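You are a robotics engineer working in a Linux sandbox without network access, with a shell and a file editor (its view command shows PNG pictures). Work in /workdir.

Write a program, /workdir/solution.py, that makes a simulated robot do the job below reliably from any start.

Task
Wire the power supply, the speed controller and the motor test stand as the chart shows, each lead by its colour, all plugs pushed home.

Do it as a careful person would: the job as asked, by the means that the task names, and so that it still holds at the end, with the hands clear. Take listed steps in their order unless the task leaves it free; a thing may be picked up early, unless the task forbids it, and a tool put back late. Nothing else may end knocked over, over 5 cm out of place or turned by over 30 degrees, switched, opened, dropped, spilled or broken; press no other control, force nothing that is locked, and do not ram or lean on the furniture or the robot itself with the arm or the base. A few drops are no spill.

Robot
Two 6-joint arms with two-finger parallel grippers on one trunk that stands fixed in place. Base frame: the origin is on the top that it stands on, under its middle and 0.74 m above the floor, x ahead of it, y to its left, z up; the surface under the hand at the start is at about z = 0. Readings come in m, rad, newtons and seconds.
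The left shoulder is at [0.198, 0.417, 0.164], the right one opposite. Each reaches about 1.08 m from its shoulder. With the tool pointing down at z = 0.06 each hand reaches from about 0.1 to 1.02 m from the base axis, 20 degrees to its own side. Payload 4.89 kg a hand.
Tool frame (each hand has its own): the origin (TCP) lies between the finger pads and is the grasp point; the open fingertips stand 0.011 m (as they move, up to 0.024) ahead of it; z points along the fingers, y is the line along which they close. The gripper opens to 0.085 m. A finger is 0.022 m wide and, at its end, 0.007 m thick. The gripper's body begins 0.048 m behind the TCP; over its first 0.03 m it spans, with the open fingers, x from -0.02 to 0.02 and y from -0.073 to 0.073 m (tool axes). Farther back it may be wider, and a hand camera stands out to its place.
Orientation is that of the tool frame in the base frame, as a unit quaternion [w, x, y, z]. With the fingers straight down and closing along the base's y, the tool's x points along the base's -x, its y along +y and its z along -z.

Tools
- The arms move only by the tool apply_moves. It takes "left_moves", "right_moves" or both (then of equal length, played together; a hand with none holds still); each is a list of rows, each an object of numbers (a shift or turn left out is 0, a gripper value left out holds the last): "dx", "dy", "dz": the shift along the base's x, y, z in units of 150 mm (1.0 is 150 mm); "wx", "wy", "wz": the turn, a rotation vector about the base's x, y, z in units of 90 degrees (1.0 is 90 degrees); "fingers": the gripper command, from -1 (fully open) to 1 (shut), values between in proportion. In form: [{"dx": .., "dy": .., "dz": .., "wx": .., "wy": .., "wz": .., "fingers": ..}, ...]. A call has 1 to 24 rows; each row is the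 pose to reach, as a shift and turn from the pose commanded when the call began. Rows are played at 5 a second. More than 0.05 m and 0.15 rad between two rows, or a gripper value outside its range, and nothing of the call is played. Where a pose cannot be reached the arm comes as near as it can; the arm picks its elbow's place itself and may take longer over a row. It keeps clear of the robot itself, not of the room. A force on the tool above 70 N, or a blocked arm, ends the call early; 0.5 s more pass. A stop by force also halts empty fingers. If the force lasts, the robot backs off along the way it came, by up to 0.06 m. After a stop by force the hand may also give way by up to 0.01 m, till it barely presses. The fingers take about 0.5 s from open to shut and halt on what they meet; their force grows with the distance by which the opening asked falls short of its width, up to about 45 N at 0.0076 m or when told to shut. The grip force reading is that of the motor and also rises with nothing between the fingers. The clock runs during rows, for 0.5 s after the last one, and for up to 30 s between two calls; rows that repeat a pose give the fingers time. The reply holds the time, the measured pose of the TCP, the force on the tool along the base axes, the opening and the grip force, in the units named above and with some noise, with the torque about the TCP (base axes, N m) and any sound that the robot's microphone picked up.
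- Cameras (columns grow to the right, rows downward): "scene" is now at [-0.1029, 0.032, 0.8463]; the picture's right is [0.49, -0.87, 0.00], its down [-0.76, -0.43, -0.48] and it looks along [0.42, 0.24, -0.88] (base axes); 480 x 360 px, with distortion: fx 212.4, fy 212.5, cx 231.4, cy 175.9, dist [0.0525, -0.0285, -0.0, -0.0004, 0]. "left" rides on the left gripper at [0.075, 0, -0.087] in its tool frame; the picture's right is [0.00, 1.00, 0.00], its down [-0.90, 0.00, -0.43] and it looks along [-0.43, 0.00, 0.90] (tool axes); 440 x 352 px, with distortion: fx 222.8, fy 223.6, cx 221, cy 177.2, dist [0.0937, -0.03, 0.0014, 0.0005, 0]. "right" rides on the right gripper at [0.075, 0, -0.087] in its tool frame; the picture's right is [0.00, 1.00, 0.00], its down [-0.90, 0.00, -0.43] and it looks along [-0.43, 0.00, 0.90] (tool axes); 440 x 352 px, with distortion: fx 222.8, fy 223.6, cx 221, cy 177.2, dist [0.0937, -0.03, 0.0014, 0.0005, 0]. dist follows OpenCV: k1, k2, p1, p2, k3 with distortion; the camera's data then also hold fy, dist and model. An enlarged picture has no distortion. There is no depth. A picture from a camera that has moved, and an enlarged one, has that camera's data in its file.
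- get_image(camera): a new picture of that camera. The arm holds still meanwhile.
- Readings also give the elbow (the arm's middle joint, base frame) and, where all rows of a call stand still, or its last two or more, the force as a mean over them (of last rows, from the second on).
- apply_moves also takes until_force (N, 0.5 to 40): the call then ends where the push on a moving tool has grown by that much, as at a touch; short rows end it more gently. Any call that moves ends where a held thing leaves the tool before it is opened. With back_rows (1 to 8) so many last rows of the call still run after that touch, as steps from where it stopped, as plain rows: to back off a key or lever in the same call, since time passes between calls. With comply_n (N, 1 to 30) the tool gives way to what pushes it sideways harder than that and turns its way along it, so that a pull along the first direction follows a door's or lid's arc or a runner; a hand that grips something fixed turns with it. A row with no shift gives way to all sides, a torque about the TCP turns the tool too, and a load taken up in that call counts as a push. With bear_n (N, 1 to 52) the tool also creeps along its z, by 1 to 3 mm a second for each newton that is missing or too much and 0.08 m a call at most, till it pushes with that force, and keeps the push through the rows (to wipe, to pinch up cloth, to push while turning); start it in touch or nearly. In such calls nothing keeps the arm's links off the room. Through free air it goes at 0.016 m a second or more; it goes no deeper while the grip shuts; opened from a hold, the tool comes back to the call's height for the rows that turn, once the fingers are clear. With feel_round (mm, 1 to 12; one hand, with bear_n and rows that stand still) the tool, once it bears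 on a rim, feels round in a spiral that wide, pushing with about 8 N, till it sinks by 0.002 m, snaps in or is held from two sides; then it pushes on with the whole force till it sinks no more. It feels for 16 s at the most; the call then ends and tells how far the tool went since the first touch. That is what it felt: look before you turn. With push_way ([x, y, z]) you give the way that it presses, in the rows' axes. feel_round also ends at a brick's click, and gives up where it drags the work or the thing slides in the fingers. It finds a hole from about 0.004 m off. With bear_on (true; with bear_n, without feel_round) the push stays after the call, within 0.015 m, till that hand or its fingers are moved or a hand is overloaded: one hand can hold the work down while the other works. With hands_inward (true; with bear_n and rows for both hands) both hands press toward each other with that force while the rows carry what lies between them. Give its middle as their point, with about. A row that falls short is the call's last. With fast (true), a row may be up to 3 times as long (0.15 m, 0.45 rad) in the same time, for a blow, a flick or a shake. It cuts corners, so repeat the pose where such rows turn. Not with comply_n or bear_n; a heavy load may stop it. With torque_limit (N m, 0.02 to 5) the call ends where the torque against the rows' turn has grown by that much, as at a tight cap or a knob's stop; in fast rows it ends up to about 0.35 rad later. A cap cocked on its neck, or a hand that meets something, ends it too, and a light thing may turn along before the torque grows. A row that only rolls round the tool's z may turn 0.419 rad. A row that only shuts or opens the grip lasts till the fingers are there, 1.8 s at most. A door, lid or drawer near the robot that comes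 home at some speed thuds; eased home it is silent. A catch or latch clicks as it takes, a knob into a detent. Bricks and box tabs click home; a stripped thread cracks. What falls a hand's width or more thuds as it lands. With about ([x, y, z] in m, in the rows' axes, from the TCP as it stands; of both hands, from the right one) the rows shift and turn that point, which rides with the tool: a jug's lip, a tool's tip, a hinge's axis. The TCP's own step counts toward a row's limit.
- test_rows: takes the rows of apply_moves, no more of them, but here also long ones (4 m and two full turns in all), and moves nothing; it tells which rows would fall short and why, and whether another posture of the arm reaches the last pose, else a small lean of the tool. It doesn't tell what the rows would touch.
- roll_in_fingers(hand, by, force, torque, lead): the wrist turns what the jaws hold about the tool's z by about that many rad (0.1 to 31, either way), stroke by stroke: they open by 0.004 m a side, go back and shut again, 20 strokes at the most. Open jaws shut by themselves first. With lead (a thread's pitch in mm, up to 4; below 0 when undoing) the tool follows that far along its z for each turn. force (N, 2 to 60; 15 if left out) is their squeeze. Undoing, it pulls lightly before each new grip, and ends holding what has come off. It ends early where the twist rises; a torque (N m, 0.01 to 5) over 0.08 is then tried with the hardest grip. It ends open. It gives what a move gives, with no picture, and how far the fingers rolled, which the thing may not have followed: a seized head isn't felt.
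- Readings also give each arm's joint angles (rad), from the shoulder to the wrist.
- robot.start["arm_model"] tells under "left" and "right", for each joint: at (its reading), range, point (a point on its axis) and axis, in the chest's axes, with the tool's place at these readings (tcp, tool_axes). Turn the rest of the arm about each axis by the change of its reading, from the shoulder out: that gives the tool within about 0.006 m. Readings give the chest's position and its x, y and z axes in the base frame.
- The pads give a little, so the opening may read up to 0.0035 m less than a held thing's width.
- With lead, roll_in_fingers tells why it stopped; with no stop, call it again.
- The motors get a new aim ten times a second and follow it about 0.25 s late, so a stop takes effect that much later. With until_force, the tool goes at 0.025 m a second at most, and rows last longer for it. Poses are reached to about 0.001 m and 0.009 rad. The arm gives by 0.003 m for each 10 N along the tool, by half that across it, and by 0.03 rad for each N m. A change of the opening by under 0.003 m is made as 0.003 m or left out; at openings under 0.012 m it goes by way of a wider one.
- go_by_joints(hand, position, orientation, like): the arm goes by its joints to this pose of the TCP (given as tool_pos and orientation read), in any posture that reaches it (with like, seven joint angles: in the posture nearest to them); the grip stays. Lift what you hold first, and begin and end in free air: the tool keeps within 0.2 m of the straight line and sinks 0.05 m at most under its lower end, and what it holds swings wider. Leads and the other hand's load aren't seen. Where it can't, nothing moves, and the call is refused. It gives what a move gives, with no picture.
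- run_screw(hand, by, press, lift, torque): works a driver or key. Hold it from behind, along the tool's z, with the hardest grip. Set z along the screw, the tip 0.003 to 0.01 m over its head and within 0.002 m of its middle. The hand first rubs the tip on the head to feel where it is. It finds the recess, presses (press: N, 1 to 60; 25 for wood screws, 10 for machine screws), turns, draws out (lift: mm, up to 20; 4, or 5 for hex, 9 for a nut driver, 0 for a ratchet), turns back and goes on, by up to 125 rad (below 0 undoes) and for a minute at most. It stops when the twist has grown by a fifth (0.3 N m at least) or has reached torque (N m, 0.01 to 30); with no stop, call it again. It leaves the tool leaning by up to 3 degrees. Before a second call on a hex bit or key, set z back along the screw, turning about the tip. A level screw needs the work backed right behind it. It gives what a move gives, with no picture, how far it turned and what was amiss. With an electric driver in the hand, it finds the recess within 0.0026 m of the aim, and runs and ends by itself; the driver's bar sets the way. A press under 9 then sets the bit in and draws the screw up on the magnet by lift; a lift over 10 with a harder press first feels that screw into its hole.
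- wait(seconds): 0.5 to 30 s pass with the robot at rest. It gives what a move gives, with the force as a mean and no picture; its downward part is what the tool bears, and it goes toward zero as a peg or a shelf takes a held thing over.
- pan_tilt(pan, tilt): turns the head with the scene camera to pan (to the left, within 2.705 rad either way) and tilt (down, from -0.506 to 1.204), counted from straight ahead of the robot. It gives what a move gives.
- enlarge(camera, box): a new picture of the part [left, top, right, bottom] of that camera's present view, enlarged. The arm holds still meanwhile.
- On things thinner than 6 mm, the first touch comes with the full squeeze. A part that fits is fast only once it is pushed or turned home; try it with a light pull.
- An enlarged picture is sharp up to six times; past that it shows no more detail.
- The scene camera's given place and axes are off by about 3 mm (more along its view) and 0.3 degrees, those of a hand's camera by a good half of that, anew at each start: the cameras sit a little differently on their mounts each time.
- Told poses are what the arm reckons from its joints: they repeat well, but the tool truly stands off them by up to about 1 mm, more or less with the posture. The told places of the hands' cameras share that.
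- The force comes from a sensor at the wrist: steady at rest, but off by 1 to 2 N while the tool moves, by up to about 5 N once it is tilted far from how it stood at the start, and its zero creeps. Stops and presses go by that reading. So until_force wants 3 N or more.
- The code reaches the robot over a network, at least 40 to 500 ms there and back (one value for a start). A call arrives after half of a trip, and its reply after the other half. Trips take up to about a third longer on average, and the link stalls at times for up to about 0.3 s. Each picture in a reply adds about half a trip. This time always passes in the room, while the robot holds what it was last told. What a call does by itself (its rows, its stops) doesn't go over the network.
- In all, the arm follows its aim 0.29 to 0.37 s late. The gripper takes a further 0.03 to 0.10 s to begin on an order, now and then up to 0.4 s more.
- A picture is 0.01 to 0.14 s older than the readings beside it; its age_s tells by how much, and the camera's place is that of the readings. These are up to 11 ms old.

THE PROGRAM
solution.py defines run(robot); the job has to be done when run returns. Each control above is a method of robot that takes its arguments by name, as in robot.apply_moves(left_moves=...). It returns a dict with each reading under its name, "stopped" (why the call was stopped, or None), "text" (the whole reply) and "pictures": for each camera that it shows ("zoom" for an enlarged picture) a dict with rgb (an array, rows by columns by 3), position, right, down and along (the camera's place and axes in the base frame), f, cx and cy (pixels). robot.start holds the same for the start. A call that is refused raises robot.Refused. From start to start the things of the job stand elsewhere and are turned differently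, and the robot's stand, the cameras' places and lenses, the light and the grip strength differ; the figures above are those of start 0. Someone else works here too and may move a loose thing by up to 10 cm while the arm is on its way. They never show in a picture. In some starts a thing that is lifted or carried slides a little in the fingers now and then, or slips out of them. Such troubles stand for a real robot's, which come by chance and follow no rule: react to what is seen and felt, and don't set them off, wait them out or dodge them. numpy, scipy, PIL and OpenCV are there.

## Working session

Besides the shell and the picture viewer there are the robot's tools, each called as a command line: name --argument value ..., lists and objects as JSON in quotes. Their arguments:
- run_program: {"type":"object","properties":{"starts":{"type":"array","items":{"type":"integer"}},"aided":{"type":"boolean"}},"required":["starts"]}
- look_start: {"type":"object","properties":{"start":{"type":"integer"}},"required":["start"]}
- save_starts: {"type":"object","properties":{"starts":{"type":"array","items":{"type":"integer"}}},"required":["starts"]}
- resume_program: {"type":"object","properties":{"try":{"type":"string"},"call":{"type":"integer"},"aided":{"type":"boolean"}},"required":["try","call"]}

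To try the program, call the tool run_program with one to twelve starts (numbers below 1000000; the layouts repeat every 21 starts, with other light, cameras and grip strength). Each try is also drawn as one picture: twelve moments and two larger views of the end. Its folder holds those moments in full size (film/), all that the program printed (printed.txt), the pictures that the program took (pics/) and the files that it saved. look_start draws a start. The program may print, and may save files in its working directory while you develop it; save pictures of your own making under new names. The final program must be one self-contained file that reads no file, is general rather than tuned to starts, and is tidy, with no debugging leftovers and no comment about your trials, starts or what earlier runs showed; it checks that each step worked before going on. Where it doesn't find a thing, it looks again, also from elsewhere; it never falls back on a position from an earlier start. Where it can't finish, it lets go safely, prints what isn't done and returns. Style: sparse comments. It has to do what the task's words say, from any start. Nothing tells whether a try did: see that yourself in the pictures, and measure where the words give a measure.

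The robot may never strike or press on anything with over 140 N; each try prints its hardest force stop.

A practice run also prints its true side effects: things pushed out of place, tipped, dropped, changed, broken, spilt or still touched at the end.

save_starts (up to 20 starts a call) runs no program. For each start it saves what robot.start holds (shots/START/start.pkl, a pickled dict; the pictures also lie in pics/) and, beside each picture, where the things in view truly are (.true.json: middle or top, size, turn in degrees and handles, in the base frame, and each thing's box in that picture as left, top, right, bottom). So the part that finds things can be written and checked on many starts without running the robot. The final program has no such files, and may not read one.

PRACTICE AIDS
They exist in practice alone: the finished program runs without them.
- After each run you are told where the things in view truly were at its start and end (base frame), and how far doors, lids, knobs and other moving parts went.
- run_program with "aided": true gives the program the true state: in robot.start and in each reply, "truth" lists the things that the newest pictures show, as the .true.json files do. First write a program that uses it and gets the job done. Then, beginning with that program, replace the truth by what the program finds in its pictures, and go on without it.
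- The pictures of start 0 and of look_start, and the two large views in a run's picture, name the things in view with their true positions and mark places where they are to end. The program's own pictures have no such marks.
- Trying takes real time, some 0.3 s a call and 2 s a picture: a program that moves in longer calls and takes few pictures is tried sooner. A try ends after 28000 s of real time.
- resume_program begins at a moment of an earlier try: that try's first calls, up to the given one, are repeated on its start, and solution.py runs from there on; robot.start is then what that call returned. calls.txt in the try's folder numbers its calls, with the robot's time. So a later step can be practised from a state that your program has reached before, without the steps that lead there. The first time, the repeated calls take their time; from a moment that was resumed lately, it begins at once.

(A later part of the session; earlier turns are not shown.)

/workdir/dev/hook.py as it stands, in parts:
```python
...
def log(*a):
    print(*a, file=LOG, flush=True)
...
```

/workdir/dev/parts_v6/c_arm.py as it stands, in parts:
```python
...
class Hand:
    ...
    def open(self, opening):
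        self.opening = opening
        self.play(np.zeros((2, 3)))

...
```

View /workdir/dev/m2.png

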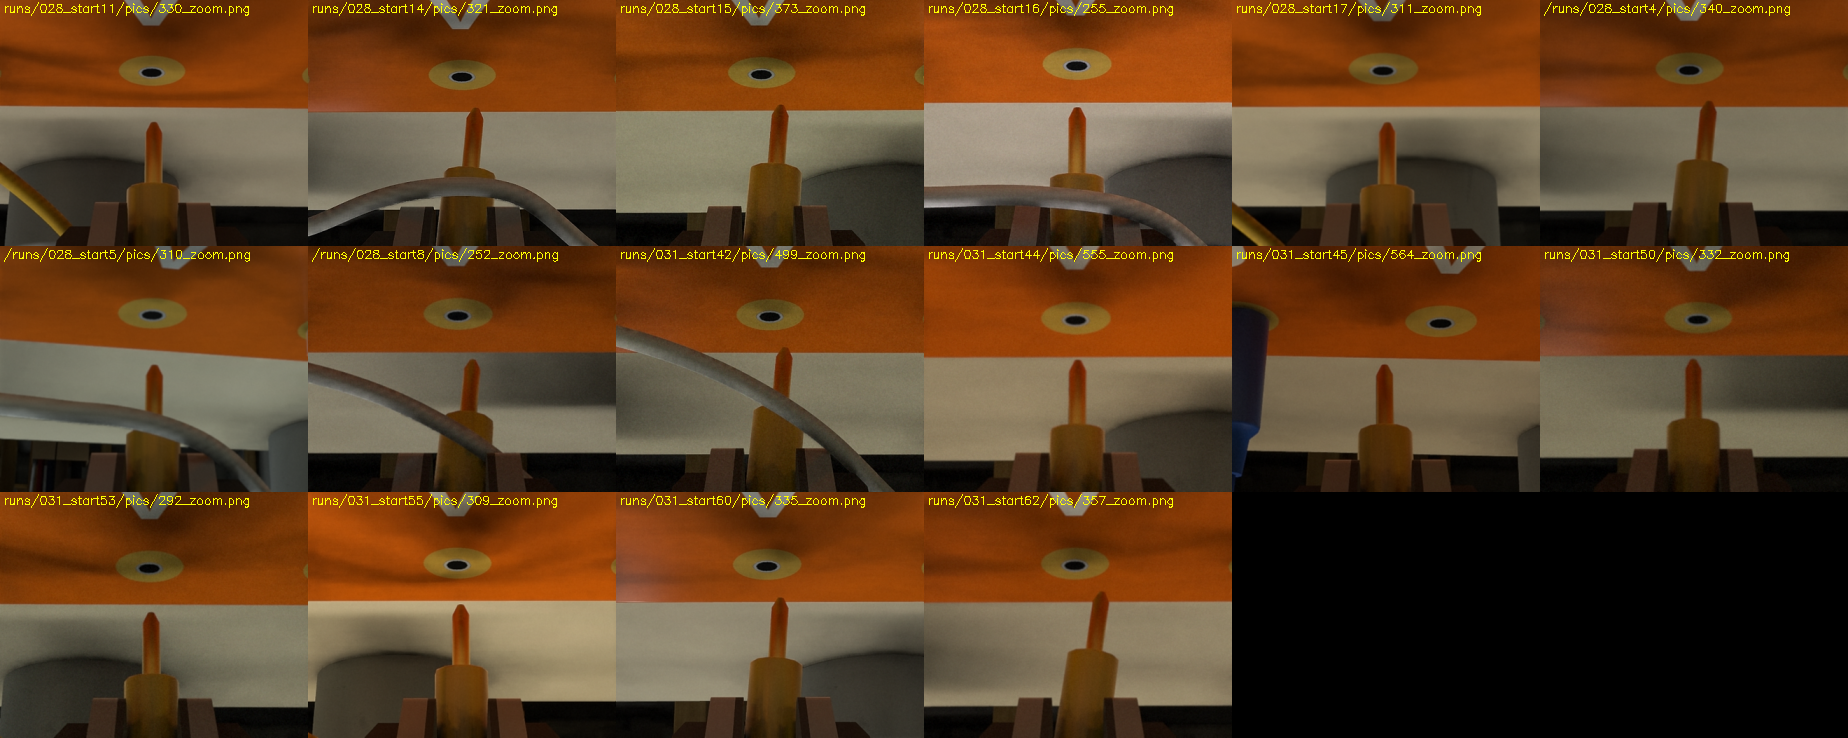

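View /workdir/dev/m1.png

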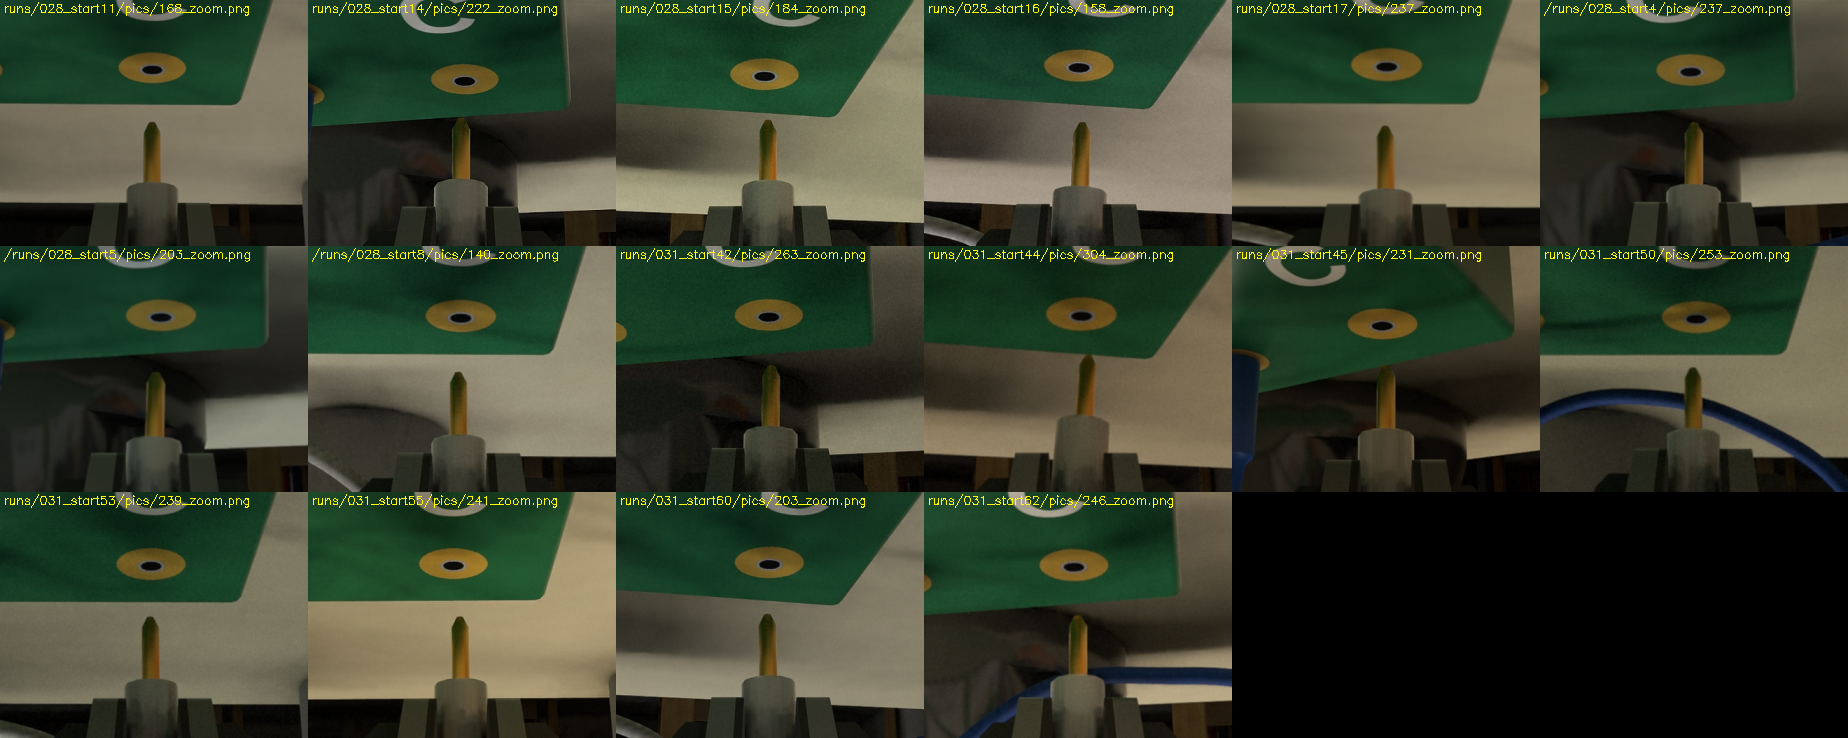

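```bash
cd /workdir; awk '$1>=108 && $1<=150 || /^ {6}/ && f{print} {if($1+0>0) f=($1>=108&&$1<=150)}' runs/031_start50/log.txt | cut -c1-190; grep -h "held \[" runs/031_start44/log.txt | cut -c1-120; echo; grep -h "held \[" runs/0{28,31}_start*/log.txt | awk '{print $NF}' | sort -n | uniq -c | head -40
```

```text
108 second_end<wire_next mv17 20s t259.6 p[ 0.2447 -0.189   0.0949] -0/-45 j6 -2.47 F[-2.7  1.3 -1.3] T[-0.13 -0.17  0.11] w0.0119 g40  
109 sight<enter enlarge 2s 
      held [ 0.   0.2 11.7  0. ] 0.87 ring [-0.  -0.4  0.4] 0.71
110 enter<seat mv8 11s t262.9 p[ 0.2391 -0.1899  0.086 ] -0/-35 j6 -2.35 F[-2.2  1.9 -0.2] T[-0.24 -0.25  0.16] w0.0119 g38  
111 enter<seat mv5 6s t264.7 p[ 0.2396 -0.1898  0.0801] -0/-35 j6 -2.35 F[-0.5  1.9  4.5] T[-0.09 -0.2   0.09] w0.0119 g38  
      tip [ 0.5 -0.4 -3.5] depth 0.0
112 enter<seat mv7 9s t266.9 p[ 0.244  -0.1899  0.0923] -0/-45 j6 -2.46 F[-3.1  1.5 -1.1] T[-0.16 -0.22  0.13] w0.0119 g39  
113 sight<enter enlarge 1s 
      held [ 0.6  0.2  6.1 -0.4] 0.88 ring [-0.  -0.7  0.1] 0.71
114 enter<seat mv5 11s t269.5 p[ 0.2374 -0.1891  0.0829] -0/-41 j6 -2.42 F[-2.9  2.5  0.9] T[-0.2  -0.32  0.17] w0.0119 g38  
115 enter<seat mv5 5s t271.3 p[ 0.2377 -0.1892  0.0828] -0/-41 j6 -2.42 F[-4.1  3.7  8.7] T[-0.12 -0.08  0.13] w0.0119 g39  
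      tip [-0.6  0.4  2.8] depth -5.0
116 enter<seat mv3 91s t288.3 p[ 0.2415 -0.1936  0.0783] 1/-41 j6 -2.40 F[-1.9  6.3  7.9] T[-0.03 -0.14  0.02] w0.0119 g39  the left tool went since the first touch: [0.0038, -0.0044, -0.004
117 enter<seat mv5 9s t290.1 p[ 0.2429 -0.1899  0.092 ] -0/-45 j6 -2.46 F[-3.1  1.6 -1.6] T[-0.18 -0.19  0.14] w0.0119 g39  
118 sight<enter enlarge 1s 
      held [-10.6  -0.3 -24.3   0.4] 0.71 ring [-0.  -0.5  0.3] 0.71
119 enter<seat mv8 12s t293.4 p[ 0.2428 -0.1898  0.0704] -1/-54 j6 -2.58 F[-3.5  3.6  3.7] T[-0.16 -0.21  0.2 ] w0.0116 g38  
120 enter<seat mv5 7s t295.2 p[ 0.2442 -0.19    0.0693] -1/-54 j6 -2.58 F[-0.2  5.7  9.4] T[-0.11  0.04  0.15] w0.0116 g39  
      tip [1.6 0.3 3.1] depth 0.0
121 enter<seat mv3 38s t302.3 p[ 0.2482 -0.1866  0.0596] 3/-53 j6 -2.54 F[-4.1  1.9  0.1] T[-0.2  -0.3   0.25] w0.0119 g38 stopped in row 3 (left hand): it sank and bears again, or is held f
122 push<seat mv5 7s t304.1 p[ 0.2484 -0.1868  0.0593] 3/-54 j6 -2.54 F[-8.7  5.5 23.9] T[0.11 0.16 0.19] w0.0119 g39  
123 push<seat mv5 7s t305.9 p[ 0.2484 -0.1868  0.0593] 3/-54 j6 -2.54 F[-9.2  5.9 27.2] T[0.15 0.18 0.2 ] w0.0119 g39  
124 push<seat mv5 6s t307.6 p[ 0.2485 -0.1868  0.0591] 3/-54 j6 -2.55 F[-10.7   7.2  36. ] T[0.24 0.33 0.18] w0.0119 g39  
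125 push<seat mv5 7s t309.4 p[ 0.2486 -0.1869  0.0591] 4/-54 j6 -2.55 F[-11.    7.8  39.2] T[0.26 0.41 0.19] w0.0119 g38  
126 push<seat mv5 6s t311.2 p[ 0.2486 -0.1868  0.0591] 3/-54 j6 -2.55 F[-9.6  7.3 42.4] T[0.31 0.35 0.17] w0.0119 g39  
      tip [ 6.2  1.6 -7.1] False
127 shove<seat mv2 10s t313.2 p[ 0.2489 -0.1868  0.0593] 3/-54 j6 -2.55 F[-4.2  2.9  0.1] T[-0.21 -0.31  0.32] w0.0177 g0  
128 shove<seat mv3 7s t314.6 p[ 0.2477 -0.1869  0.0594] 4/-53 j6 -2.53 F[-3.8  2.4 -0.2] T[-0.22 -0.25  0.31] w0.0177 g0  
129 shove<seat mv12 17s t317.8 p[ 0.2347 -0.1887  0.0898] -0/-20 j6 -2.21 F[-0.8  1.   0. ] T[-0.14 -0.12  0.03] w0.0177 g0  
130 shove<seat mv5 7s t319.8 p[ 0.2347 -0.1887  0.0898] -0/-20 j6 -2.21 F[-0.6  1.1 -0.1] T[-0.15 -0.08  0.04] w0.0000 g29  
131 push<shove mv5 5s t321.6 p[ 0.2349 -0.1886  0.0619] -0/-20 j6 -2.21 F[-2.9  2.9  6.1] T[-0.14 -0.19  0.05] w0.0000 g30  
      shoved -23.1 False
132 leave<seat mv2 5s t323.4 p[ 0.235  -0.1885  0.062 ] -0/-20 j6 -2.21 F[-1.   0.8  0. ] T[-0.09 -0.14  0.04] w0.0241 g0  
133 leave<seat mv6 10s t328.0 p[ 0.2651 -0.1892  0.1443] -0/-20 j6 -2.24 F[-1.2  1.5 -0.4] T[-0.23 -0.13  0.05] w0.0241 g0  
134 unplug<seat mv5 4s t329.8 p[ 0.2949 -0.1897  0.1148] -0/-45 j6 -2.52 F[-3.8  1.4 -0.6] T[-0.17 -0.34  0.13] w0.0241 g0  
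135 unplug<seat mv9 6s t332.4 p[ 0.2449 -0.1885  0.0646] -0/-45 j6 -2.47 F[-3.4  1.8 -0.2] T[-0.19 -0.34  0.18] w0.0241 g0  
136 unplug<seat mv5 6s t335.2 p[ 0.245  -0.1885  0.0644] -0/-45 j6 -2.47 F[-3.1  1.9 -0.4] T[-0.2  -0.28  0.2 ] w0.0000 g28  
137 unplug<seat mv10 7s t338.0 p[ 0.2451 -0.1884  0.0948] -0/-45 j6 -2.47 F[-3.1  1.5 -1. ] T[-0.17 -0.23  0.09] w0.0000 g28  
138 let_go<work mv5 4s t339.8 p[ 0.245  -0.1885  0.1246] -0/-45 j6 -2.46 F[-3.3  1.6 -1.2] T[-0.17 -0.22  0.15] w0.0241 g0  
139 look_from<survey mv15 8s t343.6 p[ 0.3292 -0.2357  0.2195] 93/-19 j6 -0.56 F[-1.3 -0.3  0.7] T[ 0.06 -0.19  0.06] w0.0853 g0  
140 look_from<survey mv14 6s t347.2 p[ 0.4078 -0.279   0.3065] 180/5 j6 0.91 F[-0.9  0.3  0.1] T[-0.06 -0.13  0.  ] w0.0853 g0  
141 survey<wire_next enlarge 1s 
142 look_from<survey mv10 6s t350.5 p[0.4067 0.0403 0.3067] 180/5 j6 0.54 F[-0.6  0.1 -0.5] T[-0.02 -0.09  0.  ] w0.0853 g0  
143 survey<wire_next enlarge 1s 
144 look_from<survey mv11 6s t354.1 p[0.4064 0.3608 0.3074] 180/5 j6 -0.21 F[-0.9 -0.7  0.4] T[ 0.08 -0.16 -0.01] w0.0853 g0  
145 survey<wire_next enlarge 1s 
      black [0.3011 0.0766] 272 1.56 [1.45]
      black [0.2963 0.4441] 91 1.45 [0.96]
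      white [0.3554 0.3377] 82 1.59 [0.1]
      white [ 0.3048 -0.0249] 264 1.5 [0.36]
      yellow [ 0.2946 -0.3875] 258 1.35 []
      yellow [ 0.3614 -0.0641] 252 1.09 [0.0]
146 unplug<wire_next mv14 11s t358.6 p[0.348  0.1657 0.2068] 86/-21 j6 -1.52 F[-1.2  0.4  1.2] T[ 0.01 -0.16  0.06] w0.0235 g0  
147 unplug<wire_next mv13 6s t362.0 p[ 0.2936 -0.0135  0.1142] 0/-45 j6 -2.70 F[-3.   1.7 -0.9] T[-0.17 -0.2   0.17] w0.0235 g0  
148 unplug<wire_next mv9 4s t364.6 p[ 0.2437 -0.0148  0.0647] 0/-45 j6 -2.65 F[-3.   1.3 -1.7] T[-0.14 -0.14  0.13] w0.0235 g0  
149 unplug<wire_next mv5 21s t371.8 p[ 0.2437 -0.0147  0.0646] 0/-45 j6 -2.65 F[-3.1  1.3 -1.4] T[-0.12 -0.16  0.11] w0.0119 g39  
150 unplug<wire_next mv10 12s t374.6 p[ 0.2433 -0.0148  0.0942] 0/-45 j6 -2.65 F[-3.1  1.2 -2.3] T[-0.14 -0.12  0.11] w0.0119 g39  heard: pop
      held [ 1.1 -0.5 -5.1  0.8] 0.86 ring [ 0.  -0.9  1.5] 0.71
      held [-0.2  0.  11.7  0.4] 0.84 ring [-0.  -1.1  0.1] 0.71
      held [ 2.8  0.4 -6.6 -0.4] 0.8 ring [-0.  -0.5  1.2] 0.71
      held [ 0.  -0.6 13.7  1.1] 0.79 ring [ 0.  -0.4 -0.1] 0.71
      held [-0.1 -0.1  5.1 -0.4] 0.79 ring [ 0.  -0.5  1. ] 0.71
      held [ 0.4 -0.1  0.   0.4] 0.85 ring [ 0.  -0.3 -0.1] 0.7
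      held [-0.7 -0.4  4.6  0. ] 0.84 ring [ 0.  -0.3  1.1] 0.71
      held [-2.3 -0.4  7.1  0.8] 0.89 ring [ 0.3 -0.5  1.1] 0.71
      held [3.3 1.2 2.5 4.2] 0.76 ring [ 0.1 -0.4  1. ] 0.71
      held [ 0.4 -0.2 -1.   0.8] 0.81 ring [ 0.1 -0.2  0.9] 0.71
      held [ 0.9 -0.1 -6.1  0.4] 0.81 ring [ 0.3 -0.6  0.7] 0.71
      held [ 5.2  0.4 21.3 -0.4] 0.73 ring [-0.   0.1  1.1] 0.71
      held [ 0.4 -0.3 -3.5  0. ] 0.79 ring [-0.   0.3  0.5] 0.64
      held [ 5.1  0.  -3.5  0.4] 0.86 ring [-0.2 -0.9  0.8] 0.71
      held [ 1.7 -0.2 -1.   0.8] 0.87 ring [-0.  -0.5  1.1] 0.71
      held [-0.2 -0.3 13.2 -1.1] 0.77 ring [ 0.1 -0.4  1.2] 0.67
      held [-0.8 -0.3  9.1  0.4] 0.8 ring [ 0.1 -0.1  1.1] 0.71
      held [ 1.6 -0.1 -7.6  0.8] 0.75 ring [ 0.2 -1.1  0.9] 0.57
      held [ 1.4 -0.1 -6.1  0.4] 0.73 ring [ 0.1 -0.5  1. ] 0.57
      held [ 2.4 -0.3 -3.5 -0.4] 0.8 ring [ 0.2 -0.3  1.1] 0.71
      held [-0.1 -0.4  9.1  0.4] 0.75 ring [ 0.1 -0.7  0.9] 0.53
      held [-0.9 -0.2 20.8  0. ] 0.68 ring [ 0.2 -0.9  1.1] 0.56
      held [-1.6 -0.6 16.2 -0.4] 0.73 ring [ 0.  -0.3  1. ] 0.58
      held [-0.7 -0.7  1.5  0. ] 0.74 ring [ 0.  -0.1  1.4] 0.59
      held [-0.8 -0.6 -3.5  0. ] 0.81 ring [ 0.2 -0.3  1. ] 0.71
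      held [-0.4 -0.5 -7.1 -0.4] 0.8 ring [ 0.1 -0.1  1.2] 0.71
      held [-0.1  0.   2.5  0.4] 0.8 ring [ 0.1 -0.1  1.1] 0.71
      held [-0.6 -0.4  0.5  0. ] 0.79 ring [ 0.  -0.3  1.5] 0.58
      held [ 0.3 -0.2  3.5  0.4] 0.81 ring [ 0.2 -0.3  0.9] 0.71
      held [ -0.8  -0.3 -24.8  -1.1] 0.81 ring [ 0.  -0.3  1.4] 0.55

      1 0.53
      1 0.55
      1 0.56
      2 0.57
      2 0.58
      1 0.59
      1 0.64
      1 0.66
      1 0.67
      2 0.69
      2 0.7
    194 0.71
```

```bash
cd /workdir; python3 - <<'EOF'
import glob,re,numpy as np
for f in sorted(glob.glob('runs/0[23][281]_start*/log.txt')):
    if f.split('/')[1][:3] not in('022','028','031'):continue
    L=open(f).read().split('\n');ev=[];cur=None
    for i,l in enumerate(L):
        if re.match(r' +held \[',l):
            if cur is None: cur=[];ev.append(cur)
            cur.append('H'+l[10:40].split(']')[0]+']')
        m=re.match(r' +tip \[(.*)\] depth (.*)',l)
        if m:
            F=re.search(r'F\[(.*?)\]',L[i-1]).group(1).split()
            cur.append('%s/%s'%(m.group(1).split()[2],F[2]))
        if 'enter<seat mv3' in l: cur.append('FEEL')
        if 'push<seat' in l or 'SETBACK' in l: cur=None
    for e in ev:
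        if sum(x[0]=='H' for x in e)>1: print(f.split('/')[1],e)
EOF
grep -h "tip .*depth" runs/0{28,31}_start*/log.txt | sed 's/.*\[//; s/\].*//' | awk '{print int($3)}' | sort -n | uniq -c
```

```text
022_start0 ['H [ 2.  -0.4  1.5  1.5]', '-1./6.7', '-0.9/10.9', 'H [ 1.8 -0.1  1.   0.4]', '-1.2/4.1', '-4.8/7.2']
022_start0 ['H [ 1.5 -0.   1.5  0. ]', '-1./7.3', '-1./12.5', 'H [ 1.5 -0.4  2.   0.4]', '-1.3/4.8', '-4.2/6.5']
022_start0 ['H [ 2.7 -0.3 -7.6 -0.8]', '-1.8/4.4', '-2./12.8', 'H [ 2.4 -0.2 -6.1  0. ]', '-0.9/4.4', '-3.9/7.4']
022_start13 ['H [ 4.  -3.2  2.5 -7.2]', '1.4/7.5', 'H [ 4.2 -3.3  2.  -6.8]', '-3.5/6.2']
022_start2 ['H [ 0.9 -0.1 -3.   0.4]', '-1.6/9.9', 'H [ 0.7 -0.4 -4.6  1.1]', '0.3/7.2', 'FEEL']
022_start3 ['H [ 4.5 -3.   4.6 -4.6]', '1.4/5.9', 'H [ 4.5 -2.6  4.1 -3.4]', 'FEEL', '-4.1/0.5']
022_start9 ['H [ 2.2 -1.3 19.3  3. ]', '-2.3/4.', '-2.3/8.6', 'H [ 0.4 -0.8  6.1  0.4]', '1.2/9.2', 'FEEL', 'H [-3.  -0.4 21.3  1.1]', '1.4/5.5', 'FEEL']
028_start14 ['H [ 1.   0.4 -0.5 -1.1]', '-1.6/10.8', 'H [ 1.2 -0.2 -1.   0. ]', '0.3/7.8', 'FEEL']
028_start14 ['H [-0.3  0.   4.6  0.4]', '-1./8.8', 'H [-0.1  0.1  4.6  0.4]', '-4.3/1.5']
028_start14 ['H [  2.8   2.1 -12.7   4.6]', '0.4/7.6', 'H [  2.6   1.8 -16.7   3.8]', '0.4/7.7', 'FEEL']
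028_start17 ['H [-3.2 -0.   7.1  0. ]', '-2.9/4.2', 'H [-3.2 -0.3  5.6  0. ]', '2.8/6.2', 'FEEL']
028_start4 ['H [0.1 0.5 0.  2.3]', '0.5/9.3', 'H [-0.1  0.1  2.   2.7]', '-1.8/2.8', '-3.9/5.7']
028_start8 ['H [-12.   -0.3  -7.1   0. ]', '0.5/8.3', 'H [-10.9  -0.4 -18.2   1.5]', '-3.9/2.3']
031_start42 ['H [ 0.2 -0.7  3.5  3. ]', '-1.2/9.4', 'H [ 0.4 -0.5  4.1  2.7]', '-4.8/3.']
031_start44 ['H [ 0.4 -0.2 -1.   0.8]', '-0.7/9.8', 'H [ 0.9 -0.1 -6.1  0.4]', '-4.1/3.1']
031_start44 ['H [ 1.6 -0.1 -7.6  0.8]', '1.2/7.3', 'H [ 1.4 -0.1 -6.1  0.4]', '-0.1/6.1', 'FEEL']
031_start44 ['H [-0.1 -0.4  9.1  0.4]', '2.9/10.2', 'H [-0.9 -0.2 20.8  0. ]', '-2.4/11.3', 'FEEL']
031_start44 ['H [-1.6 -0.6 16.2 -0.4]', '0.4/8.3', 'H [-0.7 -0.7  1.5  0. ]', '-4./2.2']
031_start44 ['H [-0.8 -0.6 -3.5  0. ]', '-0.8/9.5', 'H [-0.4 -0.5 -7.1 -0.4]', '-4.7/4.1']
031_start45 ['H [ 1.2 -0.   1.  -0.8]', '-0.9/10.4', 'H [ 0.8 -0.1  1.  -0.4]', '-4.6/3.1']
031_start45 ['H [ 1.4 -0.3 11.1 -0.4]', '-1.7/4.5', '-1.8/8.9', 'H [ 1.1 -0.3  7.6 -0.4]', '-3.4/2.3', '-6.2/4.3']
031_start45 ['H [ 2.  -0.4 -1.  -0.4]', '-1.5/13.3', 'H [ 1.8 -0.5  0.5 -0.4]', '-1.4/3.', '-3.6/6.']
031_start50 ['H [ 0.   0.2 11.7  0. ]', '-3.5/4.5', 'H [ 0.6  0.2  6.1 -0.4]', '2.8/8.7', 'FEEL', 'H [-10.6  -0.3 -24.3   0.4]', '3.1/9.4', 'FEEL']
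031_start62 ['H [  1.5  -0.4 -20.8   0.4]', '-1.9/3.5', '-1.9/10.2', 'H [  1.5  -0.3 -20.3   0. ]', '-1.4/1.5', '-4.1/5.5']
      2 -7
      9 -6
     45 -5
    104 -4
     42 -3
     17 -2
     27 -1
     14 0
      1 1
      3 2
      1 3
```

```bash
cd /workdir; grep -h -B9 "SETBACK.*left the tool" runs/031_start{45,62}/log.txt runs/028*/log.txt | cut -c1-200; grep -c "left the tool" runs/02[28]*/log.txt | grep -v ":0"; python3 - <<'EOF'
import glob,re,numpy as np
for f in sorted(glob.glob('runs/028_start*/log.txt')+glob.glob('runs/031_start*/log.txt')):
    L=open(f).read().split('\n');o=[]
    for i,l in enumerate(L):
        if 'sight<enter' in l and ('second_end' in L[i-1] or 'STATE' in L[i-1]):
            F=re.search(r'F\[(.*?)\]',L[i-1])
            if F:o.append('%s:%s'%(l.split()[0],np.array(F.group(1).split(),float).round().astype(int)))
    print(f.split('/')[1],*o)
EOF
```

```text
STATE2 50 {'row': [0.22558, 0.38896, -0.00017], 'chart': [0.4647, 0.2996, -0.1511], 'wiring': {'black': (1, 3), 'red': (0, 2), 'blue': (5, 7), 'white': (6, 9), 'yellow': (4, 8)}, 'sockets': [[0.22567,
 51 second_end<wire_next mv22 31s t114.2 p[0.2965 0.4999 0.2363] 341/-35 j6 2.45 F[-1.7 -3.7 -0.4] T[ 0.44 -0.27 -0.29] w0.0120 g44  
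 52 second_end<wire_next mv22 24s t119.4 p[0.2449 0.4887 0.0943] 360/-45 j6 2.71 F[-2.1 -4.3  0.8] T[ 0.43 -0.4  -0.33] w0.0120 g44  
 53 sight<enter enlarge 1s 
      held [ 2.7 -3.7  3.5 -7.2] 0.89 ring [-0.   0.7  2.5] 0.71
 54 enter<seat mv4 6s t122.0 p[0.2442 0.484  0.0891] 360/-43 j6 2.71 F[-1.9 -3.8  0.8] T[ 0.4  -0.36 -0.26] w0.0120 g44  
 55 enter<seat mv5 7s t123.8 p[0.2446 0.4842 0.0832] 360/-44 j6 2.71 F[-2.4 -5.2  4.9] T[ 0.47 -0.3  -0.34] w0.0116 g43  
      tip [ 0.4  0.3 -2.7] depth 0.0
 56 enter<seat mv4 5s t124.8 p[0.2437 0.4883 0.0932] 360/-45 j6 2.71 F[-1.9 -4.7  0.6] T[ 0.49 -0.34 -0.39] w0.0000 g0 stopped in row 3 (left hand): the held thing left the tool; the commanded pose is
SETBACK the arm was held up: stopped in row 3 (left hand): the held thing left the tool; the commanded pose is now the measured one
--
309 second_end<wire_next mv17 31s t732.4 p[0.2437 0.164  0.0946] -0/-45 j6 -2.92 F[-0.6 -1.   1.2] T[ 0.05 -0.16 -0.1 ] w0.0120 g36  
310 sight<enter enlarge 1s 
      held [5.8 2.8 1.  8.4] 0.83 ring [0.  0.7 0.9] 0.71
311 enter<seat mv4 9s t734.5 p[0.2436 0.1693 0.0903] -0/-45 j6 -2.92 F[-0.3 -1.1  1.6] T[ 0.05 -0.16 -0.1 ] w0.0120 g35  
312 enter<seat mv5 11s t736.2 p[0.2436 0.1695 0.0859] -0/-45 j6 -2.92 F[-0.5 -1.2  1.7] T[ 0.06 -0.19 -0.11] w0.0120 g36  
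      tip [ 0.   0.2 -1. ] depth 0.0
313 enter<seat mv5 8s t737.9 p[0.2447 0.1693 0.0842] -0/-45 j6 -2.92 F[ 0.9 -1.8  8.4] T[ 0.05 -0.08 -0.11] w0.0096 g26  
      tip [ 0.9 -0.1 -2.6] depth 0.0
314 enter<seat mv4 7s t739.1 p[0.2416 0.1648 0.0922] -0/-45 j6 -2.92 F[ 0.4 -0.8  1.3] T[ 0.05 -0.14 -0.1 ] w0.0000 g31 stopped in row 4 (left hand): the held thing left the tool; the commanded pose i
SETBACK the arm was held up: stopped in row 4 (left hand): the held thing left the tool; the commanded pose is now the measured one
runs/022_start3/log.txt:2
028_start11 52:[0 1 1] 104:[1 0 1] 157:[1 1 0] 247:[0 0 0] 303:[0 1 1]
028_start14 53:[ 4  0 -1] 104:[4 0 0] 156:[ 4 -1 -1] 212:[4 0 0] 277:[ 3 -1  0]
028_start15 52:[-2  1 -1] 122:[ 0  2 -2] 178:[-1  2 -1] 227:[-1  2 -1] 270:[-1  1 -2] 326:[-1  2 -2]
028_start16 52:[1 0 0] 97:[0 1 1] 149:[0 1 1] 214:[1 2 1] 266:[1 0 0]
028_start17 64:[-1 -2  0] 111:[-2 -3  0] 165:[-1 -4  0] 219:[-1 -3  0] 288:[ 0 -3  0]
028_start4 57:[ 0 -2  3] 109:[-1 -2  2] 169:[ 0 -2  2] 233:[-1 -2  2] 291:[-1 -1  2]
028_start5 73:[-1  0  0] 135:[0 1 0] 200:[0 0 0] 264:[-1  1  0] 314:[-1  1  0]
028_start8 83:[-2  2 -1] 159:[-2  1  0] 212:[-2  3  0] 271:[-2  2  0] 473:[-3  1  0]
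031_start42 53:[ 1  2 -2] 107:[ 1  2 -3] 271:[ 1  3 -2] 361:[ 2  2 -3] 445:[ 1  3 -3]
031_start44 53:[-2 -1  0] 104:[-2 -1  0] 177:[-2  0  1] 230:[-2  0  0] 314:[-3  0  0] 499:[-2  0  0] 993:[-2  1  0] 1075:[-2  1  0]
031_start45 53:[-2 -4  1] 97:[-2 -5  1] 161:[-2 -5  1] 228:[-2 -3  2] 291:[-2 -5  1] 505:[-7 42  0] 569:[-1 -5  1]
031_start50 57:[-3  2 -1] 109:[-3  1 -1] 184:[-4  3  0] 233:[-5  1 -1] 285:[-4  4  0] 390:[-4  2  0]
031_start53 53:[ 0 -1  1] 114:[ 0 -2  1] 167:[ 0 -1  1] 219:[ 0 -1  0] 272:[ 0 -1  1]
031_start55 51:[ 1  0 -1] 105:[ 1  0 -1] 170:[1 0 0] 234:[2 0 0] 284:[ 2 -1 -1]
031_start60 66:[2 0 2] 134:[0 1 1] 188:[2 1 1] 288:[2 1 2] 345:[2 0 2]
031_start62 52:[ 0 -1  1] 104:[-1 -1  1] 157:[ 0 -1  1] 244:[-1 -1  1] 310:[-1 -1  1] 366:[ 0 -1  1]
```

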